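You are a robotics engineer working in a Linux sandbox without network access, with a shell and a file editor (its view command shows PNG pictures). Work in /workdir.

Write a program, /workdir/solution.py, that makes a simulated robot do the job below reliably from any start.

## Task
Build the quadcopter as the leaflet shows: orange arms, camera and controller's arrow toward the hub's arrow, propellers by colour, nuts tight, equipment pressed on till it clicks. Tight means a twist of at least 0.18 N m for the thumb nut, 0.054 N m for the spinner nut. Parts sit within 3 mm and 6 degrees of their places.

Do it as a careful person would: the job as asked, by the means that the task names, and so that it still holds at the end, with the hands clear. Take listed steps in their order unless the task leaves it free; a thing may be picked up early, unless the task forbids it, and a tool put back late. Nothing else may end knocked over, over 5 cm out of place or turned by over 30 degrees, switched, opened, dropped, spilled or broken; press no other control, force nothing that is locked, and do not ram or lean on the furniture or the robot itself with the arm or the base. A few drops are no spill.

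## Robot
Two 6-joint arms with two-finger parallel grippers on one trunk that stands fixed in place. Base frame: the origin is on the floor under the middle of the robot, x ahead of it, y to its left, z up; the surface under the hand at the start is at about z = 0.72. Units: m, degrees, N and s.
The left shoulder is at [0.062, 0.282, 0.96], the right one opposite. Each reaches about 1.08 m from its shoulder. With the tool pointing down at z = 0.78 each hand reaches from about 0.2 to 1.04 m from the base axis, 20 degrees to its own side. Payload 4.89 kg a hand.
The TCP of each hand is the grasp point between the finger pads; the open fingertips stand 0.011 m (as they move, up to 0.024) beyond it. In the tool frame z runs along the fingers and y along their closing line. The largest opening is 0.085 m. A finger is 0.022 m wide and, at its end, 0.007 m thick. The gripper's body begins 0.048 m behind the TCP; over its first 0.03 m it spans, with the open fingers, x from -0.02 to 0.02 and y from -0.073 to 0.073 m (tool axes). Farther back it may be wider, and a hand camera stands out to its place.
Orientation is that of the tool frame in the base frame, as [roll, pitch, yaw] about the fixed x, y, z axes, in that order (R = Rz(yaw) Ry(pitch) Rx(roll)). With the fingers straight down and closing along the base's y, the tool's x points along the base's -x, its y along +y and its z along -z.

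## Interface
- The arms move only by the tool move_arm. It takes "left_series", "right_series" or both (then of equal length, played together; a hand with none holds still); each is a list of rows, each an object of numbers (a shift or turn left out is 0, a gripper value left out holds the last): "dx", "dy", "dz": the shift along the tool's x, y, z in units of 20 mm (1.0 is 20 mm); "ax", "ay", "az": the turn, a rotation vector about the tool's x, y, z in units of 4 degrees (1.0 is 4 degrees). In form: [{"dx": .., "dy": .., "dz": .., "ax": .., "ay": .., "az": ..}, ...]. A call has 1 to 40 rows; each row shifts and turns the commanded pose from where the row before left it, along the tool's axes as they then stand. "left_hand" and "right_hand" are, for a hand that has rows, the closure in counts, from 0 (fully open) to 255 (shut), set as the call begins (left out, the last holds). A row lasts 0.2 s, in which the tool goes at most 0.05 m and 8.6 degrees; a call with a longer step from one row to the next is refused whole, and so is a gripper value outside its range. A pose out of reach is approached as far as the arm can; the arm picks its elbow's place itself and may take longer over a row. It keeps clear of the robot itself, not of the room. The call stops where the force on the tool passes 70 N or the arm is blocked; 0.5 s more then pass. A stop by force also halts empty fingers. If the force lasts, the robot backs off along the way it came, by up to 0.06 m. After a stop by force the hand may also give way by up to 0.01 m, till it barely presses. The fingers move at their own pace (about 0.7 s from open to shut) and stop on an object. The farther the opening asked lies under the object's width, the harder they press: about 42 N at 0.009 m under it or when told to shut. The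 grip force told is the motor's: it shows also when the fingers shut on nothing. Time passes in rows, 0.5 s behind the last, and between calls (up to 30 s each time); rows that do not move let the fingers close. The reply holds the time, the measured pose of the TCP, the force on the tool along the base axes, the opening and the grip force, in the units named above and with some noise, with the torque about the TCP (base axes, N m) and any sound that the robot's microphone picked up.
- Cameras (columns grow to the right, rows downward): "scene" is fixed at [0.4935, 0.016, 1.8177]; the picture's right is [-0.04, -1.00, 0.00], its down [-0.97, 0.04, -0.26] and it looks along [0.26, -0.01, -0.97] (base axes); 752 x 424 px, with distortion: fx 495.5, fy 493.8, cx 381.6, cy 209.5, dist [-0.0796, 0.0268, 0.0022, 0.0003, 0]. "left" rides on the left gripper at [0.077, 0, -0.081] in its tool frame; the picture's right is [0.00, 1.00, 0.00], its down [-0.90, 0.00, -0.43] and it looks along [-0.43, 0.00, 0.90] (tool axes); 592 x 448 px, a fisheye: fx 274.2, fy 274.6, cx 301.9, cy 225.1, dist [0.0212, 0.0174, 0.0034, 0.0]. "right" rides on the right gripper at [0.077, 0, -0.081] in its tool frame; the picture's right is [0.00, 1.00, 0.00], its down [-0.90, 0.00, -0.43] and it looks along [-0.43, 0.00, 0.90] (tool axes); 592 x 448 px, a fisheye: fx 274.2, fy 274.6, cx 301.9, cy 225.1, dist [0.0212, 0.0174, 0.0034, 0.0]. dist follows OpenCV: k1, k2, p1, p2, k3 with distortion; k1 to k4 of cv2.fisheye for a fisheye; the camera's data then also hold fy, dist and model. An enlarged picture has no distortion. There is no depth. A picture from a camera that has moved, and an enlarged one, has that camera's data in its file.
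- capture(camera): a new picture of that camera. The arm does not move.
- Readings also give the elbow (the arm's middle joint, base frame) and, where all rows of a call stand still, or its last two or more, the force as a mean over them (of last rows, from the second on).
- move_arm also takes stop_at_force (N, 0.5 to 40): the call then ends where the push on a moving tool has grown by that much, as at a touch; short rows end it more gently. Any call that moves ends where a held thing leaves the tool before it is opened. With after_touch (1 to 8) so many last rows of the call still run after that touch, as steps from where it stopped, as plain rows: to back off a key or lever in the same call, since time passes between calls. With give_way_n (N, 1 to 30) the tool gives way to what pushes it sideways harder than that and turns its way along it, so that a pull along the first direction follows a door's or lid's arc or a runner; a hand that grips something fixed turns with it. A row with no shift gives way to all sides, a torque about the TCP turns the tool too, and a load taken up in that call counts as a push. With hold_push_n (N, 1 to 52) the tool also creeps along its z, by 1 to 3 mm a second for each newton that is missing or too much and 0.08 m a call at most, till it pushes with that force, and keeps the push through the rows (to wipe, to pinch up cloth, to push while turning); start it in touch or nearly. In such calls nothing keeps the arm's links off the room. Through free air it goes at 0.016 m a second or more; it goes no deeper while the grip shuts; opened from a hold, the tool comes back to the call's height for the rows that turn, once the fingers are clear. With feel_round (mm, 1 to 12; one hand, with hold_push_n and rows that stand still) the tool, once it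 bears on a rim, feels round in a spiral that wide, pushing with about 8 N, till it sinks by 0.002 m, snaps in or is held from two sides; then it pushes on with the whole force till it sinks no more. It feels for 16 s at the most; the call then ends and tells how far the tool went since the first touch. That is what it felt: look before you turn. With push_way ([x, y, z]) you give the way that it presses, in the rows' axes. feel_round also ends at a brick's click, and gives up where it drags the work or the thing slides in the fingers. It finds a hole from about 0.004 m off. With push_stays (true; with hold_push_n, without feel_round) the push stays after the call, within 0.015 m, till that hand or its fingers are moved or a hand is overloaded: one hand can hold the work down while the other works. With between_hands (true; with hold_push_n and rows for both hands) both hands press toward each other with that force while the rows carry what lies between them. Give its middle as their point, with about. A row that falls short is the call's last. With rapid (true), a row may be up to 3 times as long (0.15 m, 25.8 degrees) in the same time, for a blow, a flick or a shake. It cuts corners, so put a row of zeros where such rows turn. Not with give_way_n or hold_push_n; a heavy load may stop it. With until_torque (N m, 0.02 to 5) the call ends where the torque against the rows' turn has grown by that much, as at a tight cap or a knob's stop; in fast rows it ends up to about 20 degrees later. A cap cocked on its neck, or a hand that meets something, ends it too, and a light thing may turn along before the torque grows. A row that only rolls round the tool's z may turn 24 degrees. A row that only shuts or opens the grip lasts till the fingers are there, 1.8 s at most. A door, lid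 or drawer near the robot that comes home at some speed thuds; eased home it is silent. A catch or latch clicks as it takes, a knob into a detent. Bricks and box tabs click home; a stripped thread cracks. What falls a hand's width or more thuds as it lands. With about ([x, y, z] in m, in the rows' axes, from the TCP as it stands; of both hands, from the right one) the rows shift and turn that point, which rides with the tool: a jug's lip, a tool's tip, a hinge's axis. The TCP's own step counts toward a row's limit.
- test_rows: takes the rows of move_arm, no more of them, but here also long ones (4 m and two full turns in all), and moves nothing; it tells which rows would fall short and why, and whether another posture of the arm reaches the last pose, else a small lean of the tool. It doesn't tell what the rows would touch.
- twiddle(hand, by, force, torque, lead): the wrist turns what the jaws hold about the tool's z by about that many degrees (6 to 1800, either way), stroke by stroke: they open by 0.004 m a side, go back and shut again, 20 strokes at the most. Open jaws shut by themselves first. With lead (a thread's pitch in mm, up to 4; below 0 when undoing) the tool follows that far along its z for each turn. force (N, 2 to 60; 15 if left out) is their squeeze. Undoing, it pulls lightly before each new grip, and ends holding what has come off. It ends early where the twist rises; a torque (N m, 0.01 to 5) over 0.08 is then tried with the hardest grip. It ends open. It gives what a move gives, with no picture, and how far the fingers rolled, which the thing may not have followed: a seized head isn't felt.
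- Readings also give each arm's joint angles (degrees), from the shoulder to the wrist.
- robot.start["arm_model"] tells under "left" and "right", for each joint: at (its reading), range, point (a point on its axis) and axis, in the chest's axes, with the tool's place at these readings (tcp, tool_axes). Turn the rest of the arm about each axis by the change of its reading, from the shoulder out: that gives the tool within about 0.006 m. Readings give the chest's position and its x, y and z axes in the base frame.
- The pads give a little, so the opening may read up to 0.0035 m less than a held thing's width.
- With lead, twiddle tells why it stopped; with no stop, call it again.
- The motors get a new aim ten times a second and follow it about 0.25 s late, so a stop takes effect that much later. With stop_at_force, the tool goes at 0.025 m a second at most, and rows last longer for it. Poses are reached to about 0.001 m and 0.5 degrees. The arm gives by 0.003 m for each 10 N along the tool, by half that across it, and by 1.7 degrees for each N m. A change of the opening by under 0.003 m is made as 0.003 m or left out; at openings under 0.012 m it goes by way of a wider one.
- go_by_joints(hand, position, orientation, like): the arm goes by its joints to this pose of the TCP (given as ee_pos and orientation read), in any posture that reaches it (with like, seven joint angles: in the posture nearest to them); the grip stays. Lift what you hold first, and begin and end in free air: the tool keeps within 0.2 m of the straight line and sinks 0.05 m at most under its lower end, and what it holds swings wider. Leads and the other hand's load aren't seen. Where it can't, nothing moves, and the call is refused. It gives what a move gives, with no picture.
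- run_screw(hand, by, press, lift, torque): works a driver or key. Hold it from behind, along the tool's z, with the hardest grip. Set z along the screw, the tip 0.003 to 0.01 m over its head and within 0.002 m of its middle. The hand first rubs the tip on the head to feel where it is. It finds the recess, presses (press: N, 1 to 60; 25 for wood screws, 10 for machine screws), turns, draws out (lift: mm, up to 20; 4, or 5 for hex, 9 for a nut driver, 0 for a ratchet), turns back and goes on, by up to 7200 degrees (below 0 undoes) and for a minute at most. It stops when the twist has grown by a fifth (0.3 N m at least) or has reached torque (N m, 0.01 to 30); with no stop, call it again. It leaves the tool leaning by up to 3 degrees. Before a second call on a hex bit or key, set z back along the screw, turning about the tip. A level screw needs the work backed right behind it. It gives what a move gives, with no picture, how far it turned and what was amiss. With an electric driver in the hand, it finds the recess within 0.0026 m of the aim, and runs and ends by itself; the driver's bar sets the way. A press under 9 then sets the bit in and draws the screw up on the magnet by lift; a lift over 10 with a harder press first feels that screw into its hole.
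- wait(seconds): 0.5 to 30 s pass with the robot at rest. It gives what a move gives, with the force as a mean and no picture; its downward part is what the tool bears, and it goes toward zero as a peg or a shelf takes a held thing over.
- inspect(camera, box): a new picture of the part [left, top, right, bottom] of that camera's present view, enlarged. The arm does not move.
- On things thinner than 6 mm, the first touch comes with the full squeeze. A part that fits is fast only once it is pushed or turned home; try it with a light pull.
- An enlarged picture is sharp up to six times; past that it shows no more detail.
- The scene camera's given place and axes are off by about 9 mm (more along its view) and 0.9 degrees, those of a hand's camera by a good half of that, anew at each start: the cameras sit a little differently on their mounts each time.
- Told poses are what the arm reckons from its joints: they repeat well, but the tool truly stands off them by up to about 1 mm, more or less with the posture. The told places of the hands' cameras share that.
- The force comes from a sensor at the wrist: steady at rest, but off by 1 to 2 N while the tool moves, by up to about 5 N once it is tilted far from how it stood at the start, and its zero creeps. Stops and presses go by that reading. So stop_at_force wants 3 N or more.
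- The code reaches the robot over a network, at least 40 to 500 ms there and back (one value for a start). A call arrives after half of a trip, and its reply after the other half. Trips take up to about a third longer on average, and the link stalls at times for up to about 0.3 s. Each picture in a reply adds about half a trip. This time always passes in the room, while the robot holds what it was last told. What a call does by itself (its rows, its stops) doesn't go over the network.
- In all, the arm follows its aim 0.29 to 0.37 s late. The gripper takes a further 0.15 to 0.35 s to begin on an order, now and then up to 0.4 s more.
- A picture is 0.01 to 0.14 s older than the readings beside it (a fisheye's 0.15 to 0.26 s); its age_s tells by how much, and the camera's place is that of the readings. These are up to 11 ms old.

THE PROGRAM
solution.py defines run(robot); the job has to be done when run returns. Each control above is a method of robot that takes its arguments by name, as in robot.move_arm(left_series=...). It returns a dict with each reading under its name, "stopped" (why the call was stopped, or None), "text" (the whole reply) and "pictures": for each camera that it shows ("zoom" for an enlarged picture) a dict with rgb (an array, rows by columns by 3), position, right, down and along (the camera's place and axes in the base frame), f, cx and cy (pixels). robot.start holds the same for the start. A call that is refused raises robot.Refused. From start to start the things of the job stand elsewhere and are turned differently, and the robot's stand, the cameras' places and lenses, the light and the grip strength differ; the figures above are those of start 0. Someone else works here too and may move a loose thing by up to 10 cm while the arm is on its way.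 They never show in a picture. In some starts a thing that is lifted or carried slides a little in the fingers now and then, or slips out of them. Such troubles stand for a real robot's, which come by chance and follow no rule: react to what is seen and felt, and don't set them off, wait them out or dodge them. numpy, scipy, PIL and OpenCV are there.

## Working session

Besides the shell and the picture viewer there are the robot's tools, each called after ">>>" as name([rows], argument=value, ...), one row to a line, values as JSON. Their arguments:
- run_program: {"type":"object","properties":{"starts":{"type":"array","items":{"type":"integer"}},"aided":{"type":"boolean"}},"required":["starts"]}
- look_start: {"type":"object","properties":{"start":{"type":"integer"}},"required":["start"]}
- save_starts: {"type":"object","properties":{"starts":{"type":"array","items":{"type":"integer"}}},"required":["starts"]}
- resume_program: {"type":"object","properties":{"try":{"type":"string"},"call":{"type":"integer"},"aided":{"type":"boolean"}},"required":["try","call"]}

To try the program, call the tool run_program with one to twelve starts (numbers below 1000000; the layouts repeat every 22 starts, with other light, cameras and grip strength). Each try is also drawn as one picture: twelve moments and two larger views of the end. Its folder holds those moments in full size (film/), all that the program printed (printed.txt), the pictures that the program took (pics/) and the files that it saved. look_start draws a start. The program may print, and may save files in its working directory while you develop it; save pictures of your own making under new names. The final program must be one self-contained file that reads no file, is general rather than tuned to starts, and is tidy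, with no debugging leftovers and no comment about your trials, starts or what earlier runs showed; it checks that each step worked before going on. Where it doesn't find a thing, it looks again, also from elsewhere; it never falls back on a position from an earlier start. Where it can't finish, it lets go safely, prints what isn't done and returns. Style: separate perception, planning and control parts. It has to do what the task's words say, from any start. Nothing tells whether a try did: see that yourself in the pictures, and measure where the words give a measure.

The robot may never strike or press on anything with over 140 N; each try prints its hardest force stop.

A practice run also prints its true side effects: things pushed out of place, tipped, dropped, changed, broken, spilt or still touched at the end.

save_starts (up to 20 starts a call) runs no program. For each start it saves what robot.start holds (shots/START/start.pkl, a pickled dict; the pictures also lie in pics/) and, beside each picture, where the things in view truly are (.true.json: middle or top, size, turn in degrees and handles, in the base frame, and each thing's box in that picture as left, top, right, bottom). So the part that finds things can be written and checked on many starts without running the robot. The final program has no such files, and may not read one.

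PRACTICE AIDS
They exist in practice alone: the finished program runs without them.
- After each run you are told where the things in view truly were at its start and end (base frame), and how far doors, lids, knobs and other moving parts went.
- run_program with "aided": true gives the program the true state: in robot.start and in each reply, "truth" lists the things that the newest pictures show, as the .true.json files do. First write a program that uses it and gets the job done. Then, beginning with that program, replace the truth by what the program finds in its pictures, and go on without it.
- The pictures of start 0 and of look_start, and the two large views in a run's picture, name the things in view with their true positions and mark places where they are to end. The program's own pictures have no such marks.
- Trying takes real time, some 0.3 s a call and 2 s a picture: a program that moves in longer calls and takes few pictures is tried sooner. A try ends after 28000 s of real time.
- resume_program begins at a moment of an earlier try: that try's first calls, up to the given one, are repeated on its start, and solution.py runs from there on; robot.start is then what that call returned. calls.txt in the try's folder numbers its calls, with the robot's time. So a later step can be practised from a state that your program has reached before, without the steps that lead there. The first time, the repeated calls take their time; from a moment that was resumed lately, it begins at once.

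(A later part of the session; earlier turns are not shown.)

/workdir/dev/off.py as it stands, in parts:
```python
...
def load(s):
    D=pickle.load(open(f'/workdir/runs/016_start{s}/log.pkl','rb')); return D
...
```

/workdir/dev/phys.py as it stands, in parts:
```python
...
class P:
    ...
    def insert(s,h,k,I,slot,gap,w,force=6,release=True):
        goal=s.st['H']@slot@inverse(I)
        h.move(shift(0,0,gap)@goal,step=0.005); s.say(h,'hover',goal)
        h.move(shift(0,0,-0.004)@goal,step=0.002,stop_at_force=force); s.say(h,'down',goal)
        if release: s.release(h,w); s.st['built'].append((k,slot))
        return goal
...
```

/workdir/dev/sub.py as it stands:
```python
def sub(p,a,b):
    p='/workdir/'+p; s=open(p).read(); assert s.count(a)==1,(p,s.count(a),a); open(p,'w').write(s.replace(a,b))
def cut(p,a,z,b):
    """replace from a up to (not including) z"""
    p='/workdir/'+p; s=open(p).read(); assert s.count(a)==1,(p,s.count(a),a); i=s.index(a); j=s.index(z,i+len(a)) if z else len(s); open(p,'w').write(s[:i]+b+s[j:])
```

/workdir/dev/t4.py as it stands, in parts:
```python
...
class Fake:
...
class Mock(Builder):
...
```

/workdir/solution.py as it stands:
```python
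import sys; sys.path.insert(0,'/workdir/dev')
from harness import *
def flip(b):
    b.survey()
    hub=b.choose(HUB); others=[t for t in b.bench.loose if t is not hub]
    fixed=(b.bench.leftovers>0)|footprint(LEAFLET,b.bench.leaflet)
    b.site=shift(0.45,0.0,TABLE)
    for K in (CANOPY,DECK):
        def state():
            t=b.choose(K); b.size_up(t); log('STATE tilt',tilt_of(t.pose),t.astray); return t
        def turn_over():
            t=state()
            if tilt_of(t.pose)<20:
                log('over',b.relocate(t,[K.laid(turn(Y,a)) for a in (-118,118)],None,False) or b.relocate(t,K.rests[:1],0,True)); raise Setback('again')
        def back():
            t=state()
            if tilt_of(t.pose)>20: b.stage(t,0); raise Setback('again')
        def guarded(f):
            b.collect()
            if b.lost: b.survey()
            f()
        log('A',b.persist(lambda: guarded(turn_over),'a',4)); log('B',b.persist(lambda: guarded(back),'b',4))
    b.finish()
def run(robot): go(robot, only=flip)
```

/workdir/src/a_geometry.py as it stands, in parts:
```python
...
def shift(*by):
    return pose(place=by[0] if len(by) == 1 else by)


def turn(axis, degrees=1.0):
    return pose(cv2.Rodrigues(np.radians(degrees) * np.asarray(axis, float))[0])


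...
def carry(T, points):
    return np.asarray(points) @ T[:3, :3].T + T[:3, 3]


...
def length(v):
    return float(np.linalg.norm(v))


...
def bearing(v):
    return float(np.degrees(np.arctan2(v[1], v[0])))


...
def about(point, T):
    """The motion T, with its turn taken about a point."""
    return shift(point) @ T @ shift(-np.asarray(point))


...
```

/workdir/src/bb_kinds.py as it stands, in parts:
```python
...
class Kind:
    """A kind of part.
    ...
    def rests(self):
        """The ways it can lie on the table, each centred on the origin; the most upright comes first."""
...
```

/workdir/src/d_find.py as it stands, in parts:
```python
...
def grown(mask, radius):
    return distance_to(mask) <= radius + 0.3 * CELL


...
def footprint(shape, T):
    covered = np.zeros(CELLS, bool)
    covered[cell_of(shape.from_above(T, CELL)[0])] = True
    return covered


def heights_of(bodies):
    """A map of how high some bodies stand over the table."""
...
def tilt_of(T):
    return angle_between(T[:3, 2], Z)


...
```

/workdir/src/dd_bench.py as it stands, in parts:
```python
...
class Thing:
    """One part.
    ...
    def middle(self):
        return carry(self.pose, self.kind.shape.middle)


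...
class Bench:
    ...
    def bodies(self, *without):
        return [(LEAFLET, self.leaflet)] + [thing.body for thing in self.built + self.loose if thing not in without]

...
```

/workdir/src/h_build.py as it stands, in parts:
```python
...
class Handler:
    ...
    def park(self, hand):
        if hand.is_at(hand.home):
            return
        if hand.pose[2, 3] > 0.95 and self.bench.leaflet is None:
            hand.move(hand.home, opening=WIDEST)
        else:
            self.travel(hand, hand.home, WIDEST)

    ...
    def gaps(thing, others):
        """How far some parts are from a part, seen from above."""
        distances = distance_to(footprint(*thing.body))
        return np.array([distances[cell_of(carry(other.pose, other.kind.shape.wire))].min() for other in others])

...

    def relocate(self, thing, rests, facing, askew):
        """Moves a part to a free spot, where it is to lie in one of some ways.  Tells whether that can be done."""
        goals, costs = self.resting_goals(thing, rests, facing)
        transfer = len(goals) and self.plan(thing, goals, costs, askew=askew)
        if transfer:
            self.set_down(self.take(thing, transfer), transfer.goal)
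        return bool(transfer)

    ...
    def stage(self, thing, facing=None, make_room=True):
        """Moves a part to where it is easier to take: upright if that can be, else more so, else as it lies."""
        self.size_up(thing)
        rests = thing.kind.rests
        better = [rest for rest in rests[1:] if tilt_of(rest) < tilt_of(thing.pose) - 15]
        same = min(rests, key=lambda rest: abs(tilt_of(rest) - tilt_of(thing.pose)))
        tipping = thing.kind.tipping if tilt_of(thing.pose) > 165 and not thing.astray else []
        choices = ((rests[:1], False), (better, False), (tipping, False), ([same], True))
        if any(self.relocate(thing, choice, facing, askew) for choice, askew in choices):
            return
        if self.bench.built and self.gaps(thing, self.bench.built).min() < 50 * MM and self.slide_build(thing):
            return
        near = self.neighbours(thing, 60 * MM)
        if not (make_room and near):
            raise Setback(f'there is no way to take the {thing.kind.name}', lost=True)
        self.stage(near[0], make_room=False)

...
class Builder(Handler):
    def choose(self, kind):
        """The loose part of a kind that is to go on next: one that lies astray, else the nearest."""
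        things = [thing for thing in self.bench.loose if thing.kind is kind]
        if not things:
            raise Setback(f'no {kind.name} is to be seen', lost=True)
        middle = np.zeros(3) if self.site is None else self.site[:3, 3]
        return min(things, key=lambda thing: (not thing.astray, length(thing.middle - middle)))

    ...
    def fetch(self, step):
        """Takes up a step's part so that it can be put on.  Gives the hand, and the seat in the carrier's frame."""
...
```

```bash
cd /workdir; for s in 25 33; do echo == $s; grep -v "reach_for\|sight_grip\|mount\|shut\|again" runs/026_start$s/log.txt | cut -c1-170; done
```

```text
== 25
  24   40    stock True missing [] cpu16
  46  130    stock True missing [] cpu12
  50  156    identify canopy #3 q0.64 at [885.0 -586.9 720.0] moved [1.5 -0.5 0.0] tr [1.0 0.1 0.1] y-0 t0/0 cpu2
  50  156 STATE tilt 0.0 False
  50  156   TAKE canopy right [4.1 0.0 11.1] lean 60/58 skew 0 open 60 to [560.0 -237.6 766.9] t118
  61  195    held #6 q0.61 [0.1 0.0 -0.0] [0.0 0.1 0.0] tr [1.0 -0.1 -0.4] y-0 t118/118 
  64  202    lower from [0.1 0.3 9.7] to [0.3 -0.1 0.0] touch F [-0.3 -2.0 0.5]
  66  207 over True
  70  217    identify canopy #7 q0.39 at [560.4 -265.0 748.2] moved [0.4 -15.0 -26.1] tr [0.4 18.0 0.1] y0 t180/180 cpu1
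  70  217 STATE tilt 180.0 False
  70  217 A True
  70  217 STATE tilt 180.0 False
  70  217   TAKE canopy right [3.9 0.0 14.7] lean 60/62 skew 0 open 60 to [464.0 239.6 756.1] t58
  80  278    held #10 q0.33 [-1.0 -0.1 -0.1] [0.1 0.9 -0.7] tr [3.4 6.4 -10.5] y1 t59/58 
  83  285    lower from [0.6 0.2 9.8] to [0.3 -0.9 -3.8] NO TOUCH F [-1.9 -2.0 -1.1]
  90  306    identify canopy #11 q0.38 at [461.7 234.6 720.0] moved [-8.3 -15.4 -29.5] tr [7.7 13.6 0.1] y1 t0/0 cpu1
  90  306 STATE tilt 0.0 False
  90  306 B True
  94  318    identify top deck #12 q0.77 at [876.7 232.8 729.1] moved [0.9 0.6 1.0] tr [-0.5 0.4 0.5] y0 t5/5 cpu7
  94  318 STATE tilt 4.619485149623689 False
  94  318   TAKE top deck left [64.0 0.0 0.1] lean 5/0 skew 0 open 64 to [557.0 -250.0 721.2] t0
 103  357    held #15 q0.65 [-0.0 -0.0 -0.0] [-0.0 0.0 -0.0] tr [0.1 -0.0 -0.4] y0 t0/0 
 106  365    lower from [0.3 0.0 10.5] to [-0.4 0.5 -1.4] NO TOUCH F [0.5 0.4 5.2]
 108  370 over True
 113  389    identify top deck #16 q0.68 at [556.8 -249.0 720.0] moved [-0.2 1.1 -1.1] tr [0.8 0.1 0.0] y-0 t0/0 cpu7
 113  389 STATE tilt 0.027705232572403454 False
 113  389   TAKE top deck right [58.5 0.0 11.0] lean 60/58 skew 0 open 64 to [488.1 -293.3 820.8] t118
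 123  425    held #19 q0.42 [-0.5 0.0 -0.1] [-0.0 -0.0 0.1] tr [-0.2 0.3 -0.6] y180 t118/118 
 126  433    lower from [-0.4 -0.5 10.2] to [0.2 0.6 -3.4] NO TOUCH F [-0.3 -1.7 2.7]
 128  438 over True
 132  449    identify top deck #20 q0.78 at [497.5 -279.2 732.4] moved [3.8 4.4 -86.2] tr [0.8 0.4 0.7] y180 t178/178 cpu1
 132  449 STATE tilt 177.52687120794147 False
 132  449 A True
 132  449 STATE tilt 177.52687120794147 False
 132  449   TAKE top deck right [64.0 0.0 4.4] lean 2/3 skew 0 open 64 to [480.0 -457.4 731.5] t177
 141  502    held #23 q0.76 [0.1 0.1 0.0] [0.0 -0.1 0.0] tr [0.6 -0.1 0.3] y-180 t177/178 
 144  508    lower from [-0.2 0.1 9.9] to [0.3 0.1 0.6] touch F [0.2 0.3 1.4]
 150  522    identify top deck #24 q0.81 at [480.2 -457.5 731.8] moved [0.2 -0.2 0.3] tr [0.2 -0.2 0.1] y-180 t177/178 cpu8
 150  522 STATE tilt 177.44184791928078 False
 150  522   TAKE top deck right [60.4 0.0 -1.9] lean 63/62 skew 0 open 64 to [484.8 -280.9 815.0] t58
 159  576    held #27 q0.60 [-0.4 -0.0 0.0] [0.1 -0.0 -0.0] tr [0.4 0.7 -0.7] y-0 t58/58 
 162  583    lower from [0.3 0.1 9.8] to [0.1 0.5 -1.2] touch F [-3.1 -1.8 -2.6]
 168  600    identify top deck #28 q0.82 at [472.6 -256.5 720.4] moved [-14.0 27.3 -84.9] tr [1.0 0.3 0.4] y0 t0/0 cpu2
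 168  600 STATE tilt 0.36086559435917487 False
 168  600 B True
 169  606 END cpu 198 mem 624 MB
== 33
  24   35    stock True missing [] cpu15
  34   78 SETBACK the left camera does not show the hub as it should True
  34   78 Traceback (most recent call last):
  File "/workdir/dev/harness.py", line 141, in go
    if only: only(Builder(Spy(robot)))
             ~~~~^^^^^^^^^^^^^^^^^^^^^
  File "solution.py", line 4, in flip
    b.survey()
    ~~~~~~~~^^
  File "/workdir/src/h_build.py", line 65, in survey
    self.calibrate(self.engage(side))
    ~~~~~~~~~~~~~~^^^^^^^^^^^^^^^^^^^
  File "/workdir/src/h_build.py", line 83, in calibrate
    raise Setback(f'the {hand.side} camera does not show the hub as it should', lost=True)
core.Setback: the left camera does not show the hub as it should
```

```bash
cd /workdir; python3 - <<'EOF'
import sys; sys.path.insert(0,'/workdir/dev')
from sub import *
cut('src/h_build.py','''        tipping = thing.kind.tipping if''','''        if self.bench.built and self.gaps(''','''        if self.relocate(thing, rests[:1], facing) or self.relocate(thing, better, facing):
            return
        if tilt_of(thing.pose) > 165 and not thing.astray and self.relocate(thing, thing.kind.tipping, facing):
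            thing.astray = True
            return
        if self.relocate(thing, [same], facing, askew=True):
            return
''')
sub('src/h_build.py','def relocate(self, thing, rests, facing, askew):','def relocate(self, thing, rests, facing, askew=False):')
sub('src/h_build.py','''        """Moves a part to where it is easier to take: upright if that can be, else more so, else as it lies."""
''','''        """Moves a part to where it is easier to take: upright if that can be, else more so, else as it lies.

        A part that lies on its back and has no side to stand on is tipped over; it then has to be sought anew.
        """
''')
EOF
python3 dev/lint.py | grep -v "unused local"; cat src/*.py > solution.py; python3 -c "import solution"; cp solution.py dev/sol_v1.py
cd dev; (python3 t4.py 0 1 5 > /tmp/a.txt 2>&1 &) ; python3 t4.py 12 13 18; sleep 20; cat /tmp/a.txt
```

```text
unused globals ['colour', 'run']
unused members []
foreign attrs Refused T accumulate all any append argmax argmin as_matrix as_rotvec astype at capture choice copy default_rng det equations get inspect inv items join max mean min move_arm neighbors norm outer partition permutation query ravel remove repeat reshape round simplices sort splitlines start startswith sum transpose uniform values x
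2697 lines; over 120: 0 max 120
12 site [0.59 0.  ] -90 built 20 takes 32 cpu 74 sim 2086
13 site [ 0.55 -0.16] 75 built 20 takes 32 cpu 93 sim 2101
18 site [ 0.57 -0.14] 90 built 20 takes 33 cpu 81 sim 2203
0 site [ 0.58 -0.14] -105 built 20 takes 36 cpu 98 sim 2353
1 site [0.59 0.06] -90 built 20 takes 32 cpu 85 sim 2148
5 site [ 0.61 -0.04] -90 built 20 takes 26 cpu 53 sim 1916
```

>>> run_program(starts=[46,50,51,54,55,59])

```text
start 46: the program ran to its end; ended at 2614 s after 721 calls; force stops 0; side effects: none; picture: runs/027_start46/film.png
truly, at the start (base frame, m): quadcopter hub middle [0.722, -0.039, 0.743], turned 109.0 degrees; motor arm middle [0.586, 0.169, 0.748], turned 35.0 degrees; motor arm middle [0.702, 0.303, 0.755], turned -178.0 degrees; motor arm middle [0.695, 0.201, 0.748], turned 85.0 degrees; motor arm middle [0.576, 0.344, 0.748], turned -113.0 degrees; top deck middle [0.865, 0.367, 0.738], turned 169.0 degrees; small propeller middle [0.572, -0.199, 0.725], turned 69.0 degrees; small propeller middle [0.727, -0.398, 0.725], turned 25.0 degrees; small propeller middle [0.632, -0.314, 0.725], turned 4.0 degrees; small propeller middle [0.838, -0.482, 0.725], turned -15.0 degrees; thumb nut middle [0.836, 0.036, 0.726], turned -176.0 degrees; flight controller middle [0.757, -0.178, 0.727], turned 98.0 degrees; small battery middle [0.855, -0.047, 0.731], turned -146.0 degrees; nose camera middle [0.756, -0.25, 0.731], turned -70.0 degrees; snap canopy middle [1.037, -0.495, 0.734], turned -96.0 degrees; compass mast middle [0.751, 0.068, 0.734], turned -101.0 degrees
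truly, at the end (base frame, m): quadcopter hub middle [0.55, -0.04, 0.744], turned -1.0 degrees; motor arm middle [0.604, -0.097, 0.755], turned -46.0 degrees; motor arm middle [0.492, -0.093, 0.755], turned -139.0 degrees; motor arm middle [0.494, 0.015, 0.755], turned 136.0 degrees; motor arm middle [0.606, 0.014, 0.755], turned 45.0 degrees; top deck middle [0.55, -0.034, 0.757], turned 1.0 degrees; small propeller middle [0.457, -0.123, 0.776], turned -49.0 degrees; small propeller middle [0.636, -0.13, 0.776], turned 44.0 degrees; small propeller middle [0.639, 0.047, 0.776], turned -46.0 degrees; small propeller middle [0.462, 0.047, 0.776], turned 46.0 degrees; thumb nut middle [0.55, -0.04, 0.759], turned 120.0 degrees; flight controller middle [0.551, -0.085, 0.76], turned 0.0 degrees; small battery middle [0.55, 0.011, 0.764], turned 1.0 degrees; nose camera middle [0.551, -0.128, 0.764], turned 0.0 degrees; snap canopy middle [0.55, -0.064, 0.767], turned 1.0 degrees; compass mast middle [0.549, 0.057, 0.779], turned -20.0 degrees

start 50: the program ran to its end; ended at 2647 s after 743 calls; force stops 0; side effects: none; picture: runs/027_start50/film.png
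truly, at the start (base frame, m): quadcopter hub middle [0.738, -0.004, 0.743], turned 2.0 degrees; motor arm middle [0.606, 0.054, 0.748], turned 87.0 degrees; motor arm middle [0.438, 0.237, 0.748], turned 7.0 degrees; motor arm middle [0.721, 0.316, 0.755], turned -175.0 degrees; motor arm middle [0.585, 0.347, 0.748], turned 70.0 degrees; top deck middle [0.885, 0.353, 0.74], turned 0.0 degrees; small propeller middle [0.634, -0.144, 0.725], turned 133.0 degrees; small propeller middle [0.589, -0.318, 0.725], turned -2.0 degrees; small propeller middle [0.621, -0.257, 0.725], turned -16.0 degrees; small propeller middle [0.592, -0.423, 0.725], turned 153.0 degrees; thumb nut middle [0.863, 0.112, 0.726], turned -108.0 degrees; flight controller middle [0.84, -0.148, 0.727], turned 150.0 degrees; small battery middle [0.775, 0.131, 0.731], turned 23.0 degrees; nose camera middle [0.868, -0.281, 0.731], turned -59.0 degrees; snap canopy middle [0.907, -0.449, 0.734], turned -84.0 degrees; compass mast middle [1.032, -0.295, 0.734], turned 107.0 degrees
truly, at the end (base frame, m): quadcopter hub middle [0.598, 0.04, 0.744], turned 0.0 degrees; motor arm middle [0.542, -0.014, 0.755], turned -136.0 degrees; motor arm middle [0.652, -0.017, 0.755], turned -46.0 degrees; motor arm middle [0.542, 0.095, 0.755], turned 136.0 degrees; motor arm middle [0.654, 0.095, 0.755], turned 45.0 degrees; top deck middle [0.598, 0.046, 0.757], turned 1.0 degrees; small propeller middle [0.509, -0.047, 0.776], turned 134.0 degrees; small propeller middle [0.684, -0.05, 0.776], turned 44.0 degrees; small propeller middle [0.687, 0.129, 0.776], turned -45.0 degrees; small propeller middle [0.509, 0.127, 0.776], turned -134.0 degrees; thumb nut middle [0.598, 0.04, 0.759], turned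 179.0 degrees; small battery middle [0.597, 0.092, 0.764], turned 2.0 degrees; nose camera middle [0.6, -0.047, 0.764], turned 1.0 degrees; snap canopy middle [0.598, 0.016, 0.767], turned 1.0 degrees; compass mast middle [0.596, 0.137, 0.779], turned 153.0 degrees; spinner nut middle [0.509, 0.127, 0.793], turned 3.0 degrees
Step 4: the fingers did not close on the thumb nut as they should.
Step 4: the thumb nut is not where it was seen.

start 51: the program ran to its end; ended at 2707 s after 784 calls; force stops 0; side effects: none; picture: runs/027_start51/film.png
truly, at the start (base frame, m): quadcopter hub middle [0.714, -0.046, 0.743], turned -85.0 degrees; motor arm middle [0.585, 0.096, 0.748], turned 113.0 degrees; motor arm middle [0.537, 0.389, 0.748], turned 9.0 degrees; motor arm middle [0.652, 0.232, 0.755], turned 175.0 degrees; motor arm middle [0.71, 0.427, 0.748], turned 158.0 degrees; top deck middle [0.86, 0.363, 0.736], turned 18.0 degrees; small propeller middle [0.65, -0.182, 0.725], turned 123.0 degrees; small propeller middle [0.617, -0.381, 0.725], turned 15.0 degrees; small propeller middle [0.475, -0.238, 0.725], turned -41.0 degrees; small propeller middle [0.711, -0.481, 0.725], turned -20.0 degrees; thumb nut middle [0.782, 0.1, 0.726], turned -79.0 degrees; flight controller middle [0.789, -0.27, 0.727], turned -153.0 degrees; small battery middle [0.851, -0.484, 0.731], turned -94.0 degrees; nose camera middle [0.896, -0.329, 0.731], turned -5.0 degrees; snap canopy middle [0.976, -0.347, 0.734], turned 0.0 degrees; compass mast middle [0.81, -0.165, 0.734], turned 122.0 degrees
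truly, at the end (base frame, m): quadcopter hub middle [0.461, -0.066, 0.744], turned 30.0 degrees; motor arm middle [0.538, -0.086, 0.755], turned -15.0 degrees; motor arm middle [0.442, -0.143, 0.755], turned -104.0 degrees; motor arm middle [0.385, -0.046, 0.755], turned 165.0 degrees; motor arm middle [0.481, 0.01, 0.755], turned 76.0 degrees; top deck middle [0.459, -0.06, 0.757], turned 31.0 degrees; small propeller middle [0.432, -0.188, 0.776], turned 166.0 degrees; small propeller middle [0.583, -0.097, 0.776], turned 76.0 degrees; small propeller middle [0.491, 0.054, 0.776], turned -14.0 degrees; small propeller middle [0.341, -0.034, 0.776], turned 75.0 degrees; small battery middle [0.435, -0.021, 0.764], turned 31.0 degrees; nose camera middle [0.507, -0.14, 0.764], turned 31.0 degrees; snap canopy middle [0.474, -0.086, 0.767], turned -149.0 degrees; compass mast middle [0.412, 0.018, 0.779], turned 128.0 degrees; spinner nut middle [0.583, -0.098, 0.793], turned -99.0 degrees; spinner nut middle [0.431, -0.188, 0.793], turned -58.0 degrees
Step 9: the spinner nut slipped out of the fingers.

start 54: the program ran to its end; ended at 2904 s after 837 calls; force stops 0; side effects: none; picture: runs/027_start54/film.png
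truly, at the start (base frame, m): quadcopter hub middle [0.755, 0.069, 0.743], turned 43.0 degrees; motor arm middle [0.551, 0.171, 0.748], turned 26.0 degrees; motor arm middle [0.714, 0.373, 0.755], turned 179.0 degrees; motor arm middle [0.713, 0.313, 0.755], turned 179.0 degrees; motor arm middle [0.554, 0.304, 0.748], turned -73.0 degrees; top deck middle [0.919, 0.312, 0.74], turned -155.0 degrees; small propeller middle [0.681, -0.141, 0.725], turned 81.0 degrees; small propeller middle [0.554, -0.292, 0.725], turned -56.0 degrees; small propeller middle [0.706, -0.248, 0.725], turned -1.0 degrees; small propeller middle [0.811, -0.415, 0.725], turned 176.0 degrees; thumb nut middle [0.816, -0.045, 0.726], turned 98.0 degrees; flight controller middle [0.889, -0.099, 0.727], turned -131.0 degrees; small battery middle [0.795, -0.13, 0.731], turned 23.0 degrees; nose camera middle [0.883, -0.268, 0.731], turned -124.0 degrees; snap canopy middle [0.687, -0.33, 0.734], turned -12.0 degrees; compass mast middle [0.957, -0.341, 0.734], turned -14.0 degrees
truly, at the end (base frame, m): quadcopter hub middle [0.51, -0.019, 0.744], turned -180.0 degrees; motor arm middle [0.456, 0.037, 0.755], turned 133.0 degrees; motor arm middle [0.566, 0.035, 0.755], turned 42.0 degrees; motor arm middle [0.454, -0.073, 0.755], turned -138.0 degrees; motor arm middle [0.564, -0.076, 0.755], turned -48.0 degrees; top deck middle [0.51, -0.026, 0.757], turned -178.0 degrees; small propeller middle [0.601, 0.066, 0.776], turned 132.0 degrees; small propeller middle [0.424, 0.071, 0.776], turned 43.0 degrees; small propeller middle [0.42, -0.104, 0.776], turned -47.0 degrees; small propeller middle [0.595, -0.109, 0.776], turned -137.0 degrees; small battery middle [0.512, -0.071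, 0.764], turned -178.0 degrees; nose camera middle [0.507, 0.068, 0.764], turned -177.0 degrees; snap canopy middle [0.509, 0.005, 0.767], turned 2.0 degrees; compass mast middle [0.514, -0.116, 0.779], turned -111.0 degrees; spinner nut middle [0.424, 0.071, 0.793], turned 7.0 degrees; spinner nut middle [0.595, -0.11, 0.793], turned 8.0 degrees
Step 4: the right hand did not get where it should.
Step 5: the fingers did not close on the controller as they should.
Step 5: the controller is not where it was seen.
Step 9: the spinner nut slipped out of the fingers.

start 55: the program ran to its end; ended at 2951 s after 907 calls; force stops 0; side effects: none; picture: runs/027_start55/film.png
truly, at the start (base frame, m): quadcopter hub middle [0.773, 0.046, 0.743], turned 72.0 degrees; motor arm middle [0.695, 0.172, 0.748], turned 161.0 degrees; motor arm middle [0.681, 0.422, 0.748], turned -85.0 degrees; motor arm middle [0.78, 0.288, 0.755], turned 178.0 degrees; motor arm middle [0.785, 0.408, 0.755], turned 178.0 degrees; top deck middle [1.015, 0.356, 0.736], turned 79.0 degrees; small propeller middle [0.641, -0.045, 0.725], turned -120.0 degrees; small propeller middle [0.637, -0.194, 0.725], turned 162.0 degrees; small propeller middle [0.686, -0.278, 0.725], turned 28.0 degrees; small propeller middle [0.624, -0.426, 0.725], turned 37.0 degrees; thumb nut middle [0.944, 0.086, 0.726], turned 86.0 degrees; flight controller middle [0.796, -0.075, 0.727], turned -160.0 degrees; small battery middle [0.986, -0.315, 0.731], turned 149.0 degrees; nose camera middle [0.874, -0.281, 0.731], turned -98.0 degrees; snap canopy middle [0.982, -0.426, 0.734], turned -148.0 degrees; compass mast middle [0.944, -0.097, 0.734], turned 7.0 degrees
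truly, at the end (base frame, m): quadcopter hub middle [0.589, 0.001, 0.743], turned -180.0 degrees; motor arm middle [0.534, 0.056, 0.755], turned 134.0 degrees; motor arm middle [0.644, 0.056, 0.755], turned 45.0 degrees; motor arm middle [0.644, -0.055, 0.755], turned -45.0 degrees; motor arm middle [0.533, -0.055, 0.755], turned -135.0 degrees; top deck middle [0.589, -0.006, 0.757], turned -178.0 degrees; small propeller middle [0.501, -0.088, 0.776], turned 135.0 degrees; small propeller middle [0.501, 0.089, 0.776], turned -136.0 degrees; small propeller middle [0.675, 0.089, 0.776], turned -45.0 degrees; small propeller middle [0.677, -0.087, 0.776], turned 45.0 degrees; small battery middle [0.591, -0.051, 0.764], turned -178.0 degrees; nose camera middle [0.586, 0.088, 0.764], turned -178.0 degrees; snap canopy middle [0.588, 0.024, 0.767], turned 2.0 degrees; compass mast middle [0.592, -0.097, 0.779], turned 153.0 degrees; spinner nut middle [0.677, -0.087, 0.793], turned -47.0 degrees; spinner nut middle [0.501, 0.089, 0.793], turned 52.0 degrees
Step 1: the hub slipped out of the fingers.
Step 3: the top deck is not where it was seen.
Step 8: the green propeller slipped out of the fingers.
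Step 8: the white propeller does not go onto its seat.

start 59: the program ran to its end; ended at 2411 s after 719 calls; force stops 0; side effects: none; picture: runs/027_start59/film.png
truly, at the start (base frame, m): quadcopter hub middle [0.884, -0.154, 0.743], turned 81.0 degrees; motor arm middle [0.738, -0.058, 0.748], turned 88.0 degrees; motor arm middle [0.801, 0.195, 0.755], turned 180.0 degrees; motor arm middle [0.801, 0.135, 0.755], turned 180.0 degrees; motor arm middle [0.666, 0.285, 0.748], turned -79.0 degrees; top deck middle [1.046, 0.238, 0.74], turned -138.0 degrees; small propeller middle [0.714, -0.302, 0.725], turned 21.0 degrees; small propeller middle [0.761, -0.482, 0.725], turned -20.0 degrees; small propeller middle [0.707, -0.385, 0.725], turned -3.0 degrees; small propeller middle [0.642, -0.499, 0.725], turned 64.0 degrees; thumb nut middle [0.867, -0.049, 0.726], turned 149.0 degrees; flight controller middle [0.929, -0.266, 0.727], turned -26.0 degrees; small battery middle [0.835, -0.563, 0.731], turned -7.0 degrees; nose camera middle [0.962, -0.506, 0.731], turned 6.0 degrees; snap canopy middle [1.071, -0.532, 0.734], turned -30.0 degrees; compass mast middle [0.626, -0.219, 0.734], turned -93.0 degrees
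truly, at the end (base frame, m): quadcopter hub middle [0.561, 0.0, 0.744], turned 0.0 degrees; motor arm middle [0.615, -0.057, 0.755], turned -46.0 degrees; motor arm middle [0.505, -0.055, 0.755], turned -135.0 degrees; motor arm middle [0.505, 0.054, 0.755], turned 137.0 degrees; motor arm middle [0.616, 0.055, 0.755], turned 45.0 degrees; top deck middle [0.56, 0.006, 0.757], turned 1.0 degrees; small propeller middle [0.473, -0.088, 0.776], turned -45.0 degrees; small propeller middle [0.471, 0.086, 0.776], turned 46.0 degrees; small propeller middle [0.648, 0.088, 0.776], turned -45.0 degrees; small propeller middle [0.647, -0.09, 0.776], turned 44.0 degrees; thumb nut middle [0.561, 0.0, 0.759], turned 118.0 degrees; small battery middle [0.56, 0.052, 0.764], turned -179.0 degrees; nose camera middle [0.562, -0.087, 0.764], turned 1.0 degrees; snap canopy middle [0.561, -0.024, 0.767], turned 1.0 degrees; compass mast middle [0.559, 0.097, 0.779], turned -64.0 degrees; spinner nut middle [0.647, -0.09, 0.793], turned -78.0 degrees
Step 5: the fingers did not close on the controller as they should.
Step 5: the controller is not where it was seen.
```

```bash
cd /workdir; ls runs/027_start46 runs/027_start46/film; python3 -c "
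import cv2; print(cv2.imread('runs/027_start46/film.png').shape)"; ls runs/027_start46/pics | tail -3; tail -5 runs/027_start46/calls.txt | cut -c1-200
```

```text
runs/027_start46:
calls.txt
film
film.png
pics
printed.txt
solution.py

runs/027_start46/film:
00_0s.png
01_36s.png
02_117s.png
03_212s.png
04_351s.png
05_492s.png
06_848s.png
07_1168s.png
08_1440s.png
09_1753s.png
10_2229s.png
11_2614s.png
(1000, 1280, 3)
769_zoom.png
781_zoom.json
781_zoom.png
717 2603.4 s move_arm
718 2606.0 s move_arm
719 2608.3 s move_arm
720 2608.7 s inspect
721 2613.9 s move_arm
```

View /workdir/runs/027_start51/film.png

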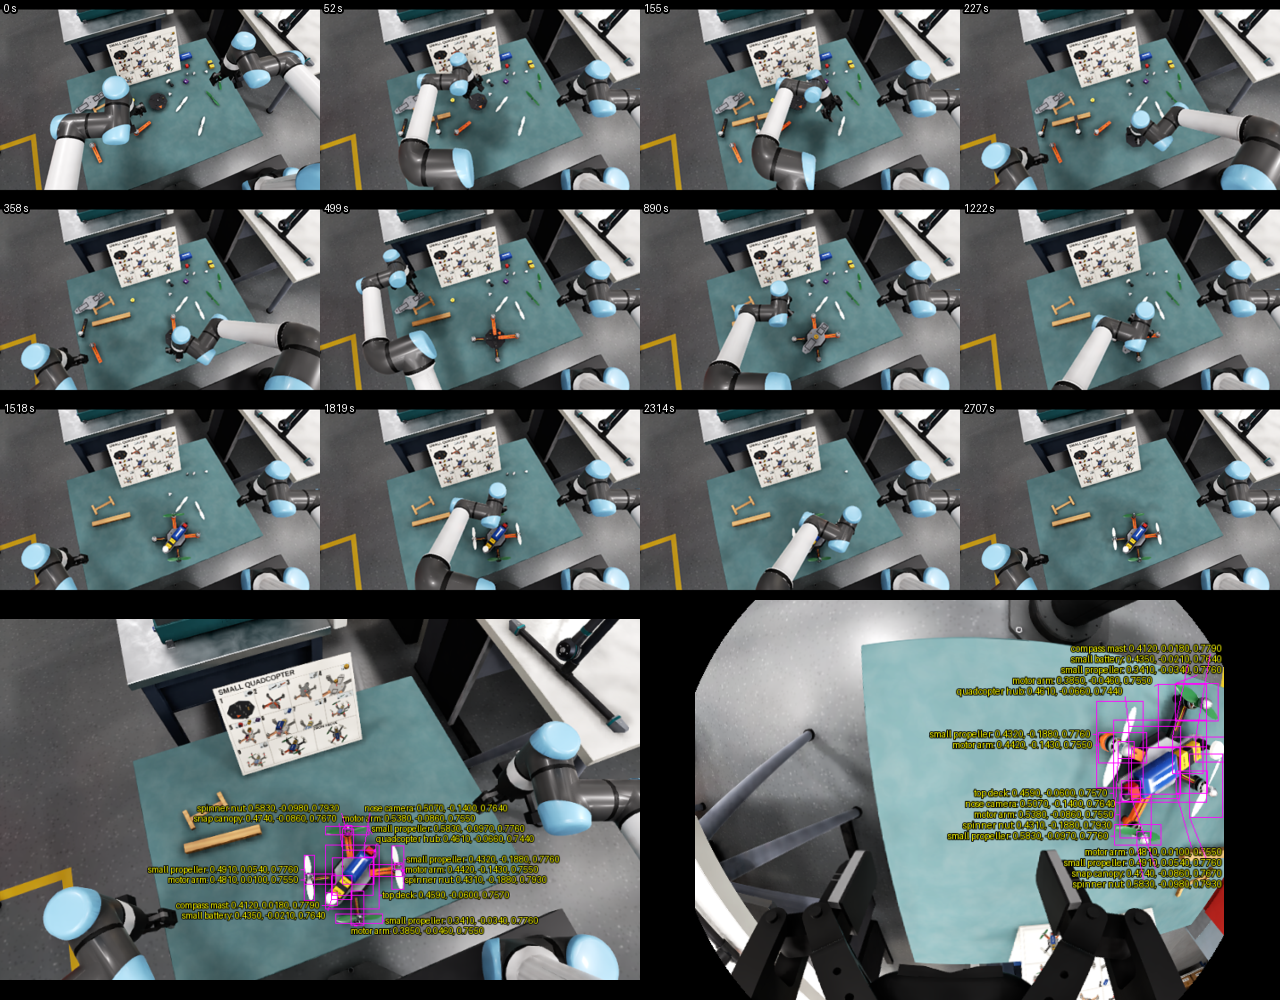

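```bash
cd /workdir; for r in runs/021_start{0,1,8,13} runs/022_start{3,4,14,16}; do echo $r; grep "DONE" $r/log.txt | awk '{k=$4; $1=$2=$3=$4=""; if (k==4||k==5||k==6||k==7||k==11||k>=15) printf "%s:%s |", k, $0} END{print ""}' | sed 's/  */ /g'; done; python3 - <<'EOF'
import pickle
d=pickle.load(open('/workdir/runs/022_start3/keep/start.pkl','rb'))
for t in d['truth'][:3]: print(t)
print(set(k for t in d['truth'] for k in t))
EOF
```

```text
runs/021_start0
4: h0 a0 a0 a0 a1 |5: h0 a0 a0 a0 a1 d0 |6: h-4 a-1 a-1 a0 a-1 d-3 |7: h-3 a-1 a-1 a0 a0 d-3 |11: h-3 a-1 a-1 a0 a0 d-3 |15: h-3 a-1 a-1 a0 a0 d-3 |16: h-4 a-2 a-1 a-1 a-1 d-4 |17: h-4 a-2 a-1 a-1 a-1 d-4 |18: h-5 a-2 a-2 a-2 a-1 d-4 |19: h-4 a-2 a-2 a-2 a-2 d-4 |
runs/021_start1
4: h0 a0 a0 a0 a0 |5: h0 a0 a0 a0 a0 d0 |6: h-3 a0 a0 a0 a0 d-1 |7: h-3 a0 a0 a0 a0 d-1 |11: h-3 a0 a0 a0 a0 d-1 |15: h-3 a0 a0 a0 a0 d-1 |16: h-3 a0 a0 a1 a1 d-1 |17: h-3 a0 a0 a0 a1 d-1 |18: h-3 a0 a0 a0 a1 d-1 |19: h-3 a0 a0 a0 a0 d-1 |
runs/021_start8
4: h0 a0 a1 a0 a0 |5: h0 a0 a1 a0 a0 d0 |6: h-3 a0 a0 a0 a0 d-2 |7: h-3 a0 a0 a0 a0 d-2 |11: h-3 a0 a0 a1 a0 d-2 |15: h-3 a0 a0 a0 a0 d-2 |16: h-3 a0 a0 a1 a0 d-2 |17: h-3 a0 a0 a0 a0 d-2 |18: h-3 a-1 a0 a0 a0 d-2 |19: h-3 a-1 a0 a0 a0 d-2 |
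runs/021_start13
4: h1 a1 a1 a0 a1 |5: h1 a1 a1 a0 a1 d1 |6: h-3 a1 a0 a-1 a0 d-1 |7: h-3 a1 a0 a-1 a0 d-1 |11: h-2 a1 a1 a-1 a0 d0 |15: h-2 a1 a1 a-1 a0 d0 |16: h-2 a1 a1 a-1 a1 d0 |17: h-3 a1 a0 a-2 a0 d-1 |18: h-3 a1 a0 a-2 a0 d-1 |19: h-3 a0 a0 a-2 a-1 d-1 |
runs/022_start3
4: h0 a0 a0 a0 a0 |5: h0 a0 a0 a0 a0 d0 |6: h0 a-1 a0 a0 a-1 d2 |7: h0 a-1 a0 a0 a-1 d1 |11: h0 a0 a0 a0 a-2 d1 |15: h0 a0 a0 a0 a-2 d1 |16: h-1 a0 a0 a-1 a-2 d1 |17: h-1 a-1 a0 a-1 a-2 d1 |18: h-1 a-1 a-1 a-1 a-2 d1 |19: h-1 a0 a-1 a-1 a-2 d1 |
runs/022_start4
4: h0 a0 a0 a0 a0 |5: h0 a0 a0 a0 a0 d0 |6: h-1 a1 a0 a0 a0 d1 |7: h-1 a1 a0 a0 a-1 d0 |11: h-2 a1 a0 a-1 a-1 d0 |15: h-2 a1 a0 a-1 a-1 d0 |16: h-1 a1 a0 a0 a-1 d0 |17: h-1 a1 a0 a-1 a0 d1 |18: h-1 a1 a0 a-1 a0 d1 |
runs/022_start14
4: h0 a1 a0 a1 a0 |5: h0 a1 a0 a1 a0 d1 |6: h-1 a-2 a0 a-1 a1 d1 |7: h-1 a-2 a0 a0 a1 d1 |11: h-1 a-2 a0 a0 a0 d1 |15: h-1 a-2 a0 a0 a1 d1 |16: h-1 a-2 a-1 a0 a0 d0 |17: h-1 a-2 a-1 a-1 a0 d0 |18: h-1 a-2 a-1 a0 a1 d1 |19: h-1 a-2 a-1 a0 a1 d0 |
runs/022_start16
4: h-1 a-1 a-1 a-1 a0 |5: h-1 a-1 a-1 a-1 a0 d0 |6: h-1 a-1 a-1 a-2 a-1 d0 |7: h-1 a-1 a-1 a-1 a-1 d1 |11: h-1 a-1 a-1 a-1 a0 d1 |15: h-1 a-1 a-1 a-1 a0 d1 |16: h-1 a-1 a0 a-1 a0 d1 |17: h0 a0 a0 a0 a0 d2 |18: h0 a0 a0 a0 a0 d2 |19: h0 a0 a0 a0 a0 d2 |
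{'name': 'quadcopter hub', 'centre': [0.785, -0.181, 0.743], 'size': [0.111, 0.111, 0.047], 'yaw': 85.0, 'tilt': 0, 'foot_top_z': [0.72, 0.767]}
{'name': 'motor arm', 'centre': [0.663, -0.134, 0.748], 'size': [0.122, 0.029, 0.071], 'yaw': 104.0, 'tilt': 11, 'foot_top_z': [0.701, 0.794]}
{'name': 'motor arm', 'centre': [0.655, 0.149, 0.755], 'size': [0.122, 0.029, 0.071], 'yaw': -157.0, 'tilt': 0, 'foot_top_z': [0.72, 0.791]}
{'size', 'tilt', 'name', 'foot_top_z', 'centre', 'yaw'}
```

```bash
cd /workdir; grep -n "twiddle" runs/027_start54/calls.txt | head -8; awk '$2>700 && $2<1150' runs/027_start54/calls.txt | awk '{printf "%s:%s:%s ", $1,$2,substr($4,1,3)}'; echo; ls runs/027_start54/film; cat runs/027_start54/printed.txt; grep -n "twiddle" runs/027_start46/calls.txt | head -5
```

```text
215:215 646.5 s twiddle
224:224 710.5 s twiddle
269:269 880.6 s twiddle
271:271 895.2 s twiddle
656:656 1861.2 s twiddle
658:658 1913.1 s twiddle
660:660 1972.4 s twiddle
719:719 2182.5 s twiddle
224:710.5:twi 225:712.4:mov 226:714.6:mov 227:717.1:mov 228:724.6:mov 229:726.5:mov 230:729.3:mov 231:738.0:mov 232:739.7:mov 233:740.1:cap 234:742.8:mov 235:743.2:cap 236:745.3:mov 237:745.7:cap 238:748.4:mov 239:748.8:cap 240:751.5:mov 241:751.9:cap 242:754.9:mov 243:756.6:mov 244:757.0:cap 245:759.7:mov 246:760.1:cap 247:762.2:mov 248:762.6:cap 249:765.4:mov 250:765.7:cap 251:768.5:mov 252:768.8:cap 253:771.8:mov 254:786.5:mov 255:786.8:ins 256:791.2:mov 257:791.6:ins 258:796.2:mov 259:796.6:ins 260:798.9:mov 261:801.6:mov 262:804.6:mov 263:811.7:mov 264:812.1:ins 265:814.4:mov 266:817.0:mov 267:819.1:mov 268:820.9:mov 269:880.6:twi 270:882.4:mov 271:895.2:twi 272:897.1:mov 273:899.3:mov 274:901.8:mov 275:909.1:mov 276:911.7:mov 277:914.0:mov 278:914.4:ins 279:919.6:mov 280:924.3:mov 281:924.6:ins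 282:928.8:mov 283:929.2:ins 284:940.8:mov 285:941.2:ins 286:943.4:mov 287:946.4:mov 288:948.5:mov 289:948.9:ins 290:951.2:mov 291:956.0:mov 292:956.4:ins 293:959.5:mov 294:959.8:ins 295:961.9:mov 296:964.1:mov 297:965.6:mov 298:967.2:mov 299:968.7:mov 300:970.3:mov 301:971.8:mov 302:973.4:mov 303:974.9:mov 304:976.5:mov 305:977.9:mov 306:980.0:mov 307:982.6:mov 308:985.1:mov 309:985.5:ins 310:990.3:mov 311:990.6:ins 312:995.1:mov 313:995.4:ins 314:1003.2:mov 315:1003.6:ins 316:1005.9:mov 317:1008.6:mov 318:1011.0:mov 319:1011.3:ins 320:1013.6:mov 321:1021.1:mov 322:1021.4:ins 323:1024.5:mov 324:1024.9:ins 325:1027.0:mov 326:1029.1:mov 327:1030.6:mov 328:1032.2:mov 329:1033.7:mov 330:1035.3:mov 331:1036.8:mov 332:1038.4:mov 333:1040.0:mov 334:1041.5:mov 335:1043.0:mov 336:1044.4:mov 337:1046.6:mov 338:1049.1:mov 339:1051.5:mov 340:1051.8:ins 341:1056.5:mov 342:1056.8:ins 343:1061.9:mov 344:1062.2:ins 345:1074.1:mov 346:1074.4:ins 347:1076.8:mov 348:1079.7:mov 349:1082.1:mov 350:1084.4:mov 351:1087.0:mov 352:1090.8:mov 353:1091.1:ins 354:1096.2:mov 355:1096.5:ins 356:1105.6:mov 357:1108.2:mov 358:1117.2:mov 359:1118.6:mov 360:1120.1:mov 361:1120.5:cap 362:1123.2:mov 363:1123.6:cap 364:1125.7:mov 365:1126.1:cap 366:1128.8:mov 367:1129.2:cap 368:1131.9:mov 369:1132.3:cap 370:1135.0:mov 371:1136.6:mov 372:1137.0:cap 373:1139.7:mov 374:1140.1:cap 375:1142.2:mov 376:1142.6:cap 377:1145.3:mov 378:1145.7:cap 379:1148.4:mov 380:1148.8:cap 
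00_0s.png
01_65s.png
02_149s.png
03_220s.png
04_357s.png
05_552s.png
06_978s.png
07_1271s.png
08_1567s.png
09_1861s.png
10_2353s.png
11_2904s.png
Step 4: the right hand did not get where it should.
Step 5: the fingers did not close on the controller as they should.
Step 5: the controller is not where it was seen.
Step 9: the spinner nut slipped out of the fingers.
219:219 678.6 s twiddle
228:228 751.2 s twiddle
230:230 805.1 s twiddle
232:232 823.9 s twiddle
559:559 1640.5 s twiddle
```

```bash
cd /workdir/dev; grep -h "STOPPED twiddle" ../runs/02[1-4]*/log.txt | cut -c22-140 | sed 's/[0-9.]\+/N/g' | sort | uniq -c; cat > t18.py <<'EOF'
"""offline: someone moves the next part by 5-10 cm"""
from p2 import *
import collections,copy
rng=np.random.default_rng(int(sys.argv[1])); res=collections.Counter(); T0=time.time()
runs=sorted(glob.glob('/workdir/runs/02[12]_start*'))
while time.time()-T0<float(sys.argv[2]):
    run=runs[rng.integers(len(runs))]; k=int(rng.integers(1,20))
    if not os.path.exists(f'{run}/keep/state{k-1:02d}.pkl'): continue
    r=Fake(pickle.load(open(run+'/keep/start.pkl','rb'))); b=r.b=Mock(r); b.r=r; b.n=0; b.lost=False; B=b.bench
    for h in b.hands.values(): b.park(h)
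    d=pickle.load(open(f'{run}/keep/state{k-1:02d}.pkl','rb')); th=lambda L:[Thing(KN[n],T,None if j is None else STEPS[j],*e) for n,T,j,*e in L]
    B.table=np.unpackbits(d['table']).reshape(CELLS)>0; B.leaflet,B.leftovers,B.built,B.loose,b.site=d['leaflet'],np.float32(d['left']),th(d['built']),th(d['loose']),d['site']
    kind=STEPS[k].kind; t=b.choose(kind)
    if length(t.middle[:2])<.85: continue
    occ=grown((heights_of(B.bodies(t))>0)|(B.leftovers>0)|~B.table,4*MM)
    for _ in range(100):
        by=carry(turn(Z,rng.uniform(0,360)),rng.uniform(.05,.1)*X); T=shift(by)@about(t.middle,turn(Z,rng.uniform(-15,15)))@t.pose
        if kind.propped: T=shift(*carry(T,kind.shape.middle)[:2],TABLE)@turn(Z,bearing(T[:3,0]))@kind.rests[0]
        if by@t.middle>0 and not (occ&footprint(kind.shape,T)).any(): break
    else: continue
    t.pose=T; at=t.middle; t0=time.time()
    try: b.fetch(STEPS[k]); out='ok'
    except Setback as e: out=str(e)
    res[out]+=1
    if out!='ok' or b.n>3: print(run[14:],k,kind.name,at.round(3),'t%.0f y%.0f'%(tilt_of(T),bearing(T[:3,0] if tilt_of(T)<20 else T[:3,2])),'from shoulder %.2f'%min(length(at[:2]-[.062,s*.282]) for s in (-1,1)),out,'takes',b.n,'%.0fs'%(time.time()-t0),flush=True)
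print(res)
EOF
(timeout 560 python3 t18.py 1 420 > /tmp/a.txt 2>&1 &); timeout 560 python3 t18.py 2 420; sleep 15; cat /tmp/a.txt
```

```text
      1 twiddle it turns too hard, or the strokes slip, at about N N m
     85 twiddle the twist at the wrist rose to the torque asked forTraceback (most recent call last):
  File "/workdir/dev/t18.py", line 13, in <module>
    kind=STEPS[k].kind; t=b.choose(kind)
                          ~~~~~~~~^^^^^^
  File "/workdir/src/h_build.py", line 294, in choose
    raise Setback(f'no {kind.name} is to be seen', lost=True)
core.Setback: no spinner nut is to be seen
```

```bash
cd /workdir/dev; sleep 5; pkill -f t18.py; cat /tmp/a.txt; sed -i 's/    kind=STEPS\[k\].kind; t=b.choose(kind)/    kind=STEPS[k].kind\n    if not any(x.kind is kind for x in B.loose): continue\n    t=b.choose(kind)/' t18.py; (timeout 560 python3 t18.py 3 420 > /tmp/a.txt 2>&1 &); timeout 560 python3 t18.py 2 420; sleep 25; cat /tmp/a.txt
```

```text
021_start8 18 spinner nut [ 0.961 -0.001  0.729] t90 y-28 from shoulder 0.94 ok takes 4 18s
Counter({'ok': 85})
021_start0 11 mast [ 1.179 -0.372  0.734] t83 y67 from shoulder 1.12 there is no way to take the mast takes 0 1s
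021_start0 11 mast [ 1.201 -0.385  0.734] t83 y79 from shoulder 1.14 there is no way to take the mast takes 0 1s
021_start0 11 mast [ 1.167 -0.409  0.734] t83 y70 from shoulder 1.11 there is no way to take the mast takes 0 1s
Counter({'ok': 84, 'there is no way to take the mast': 3})
```

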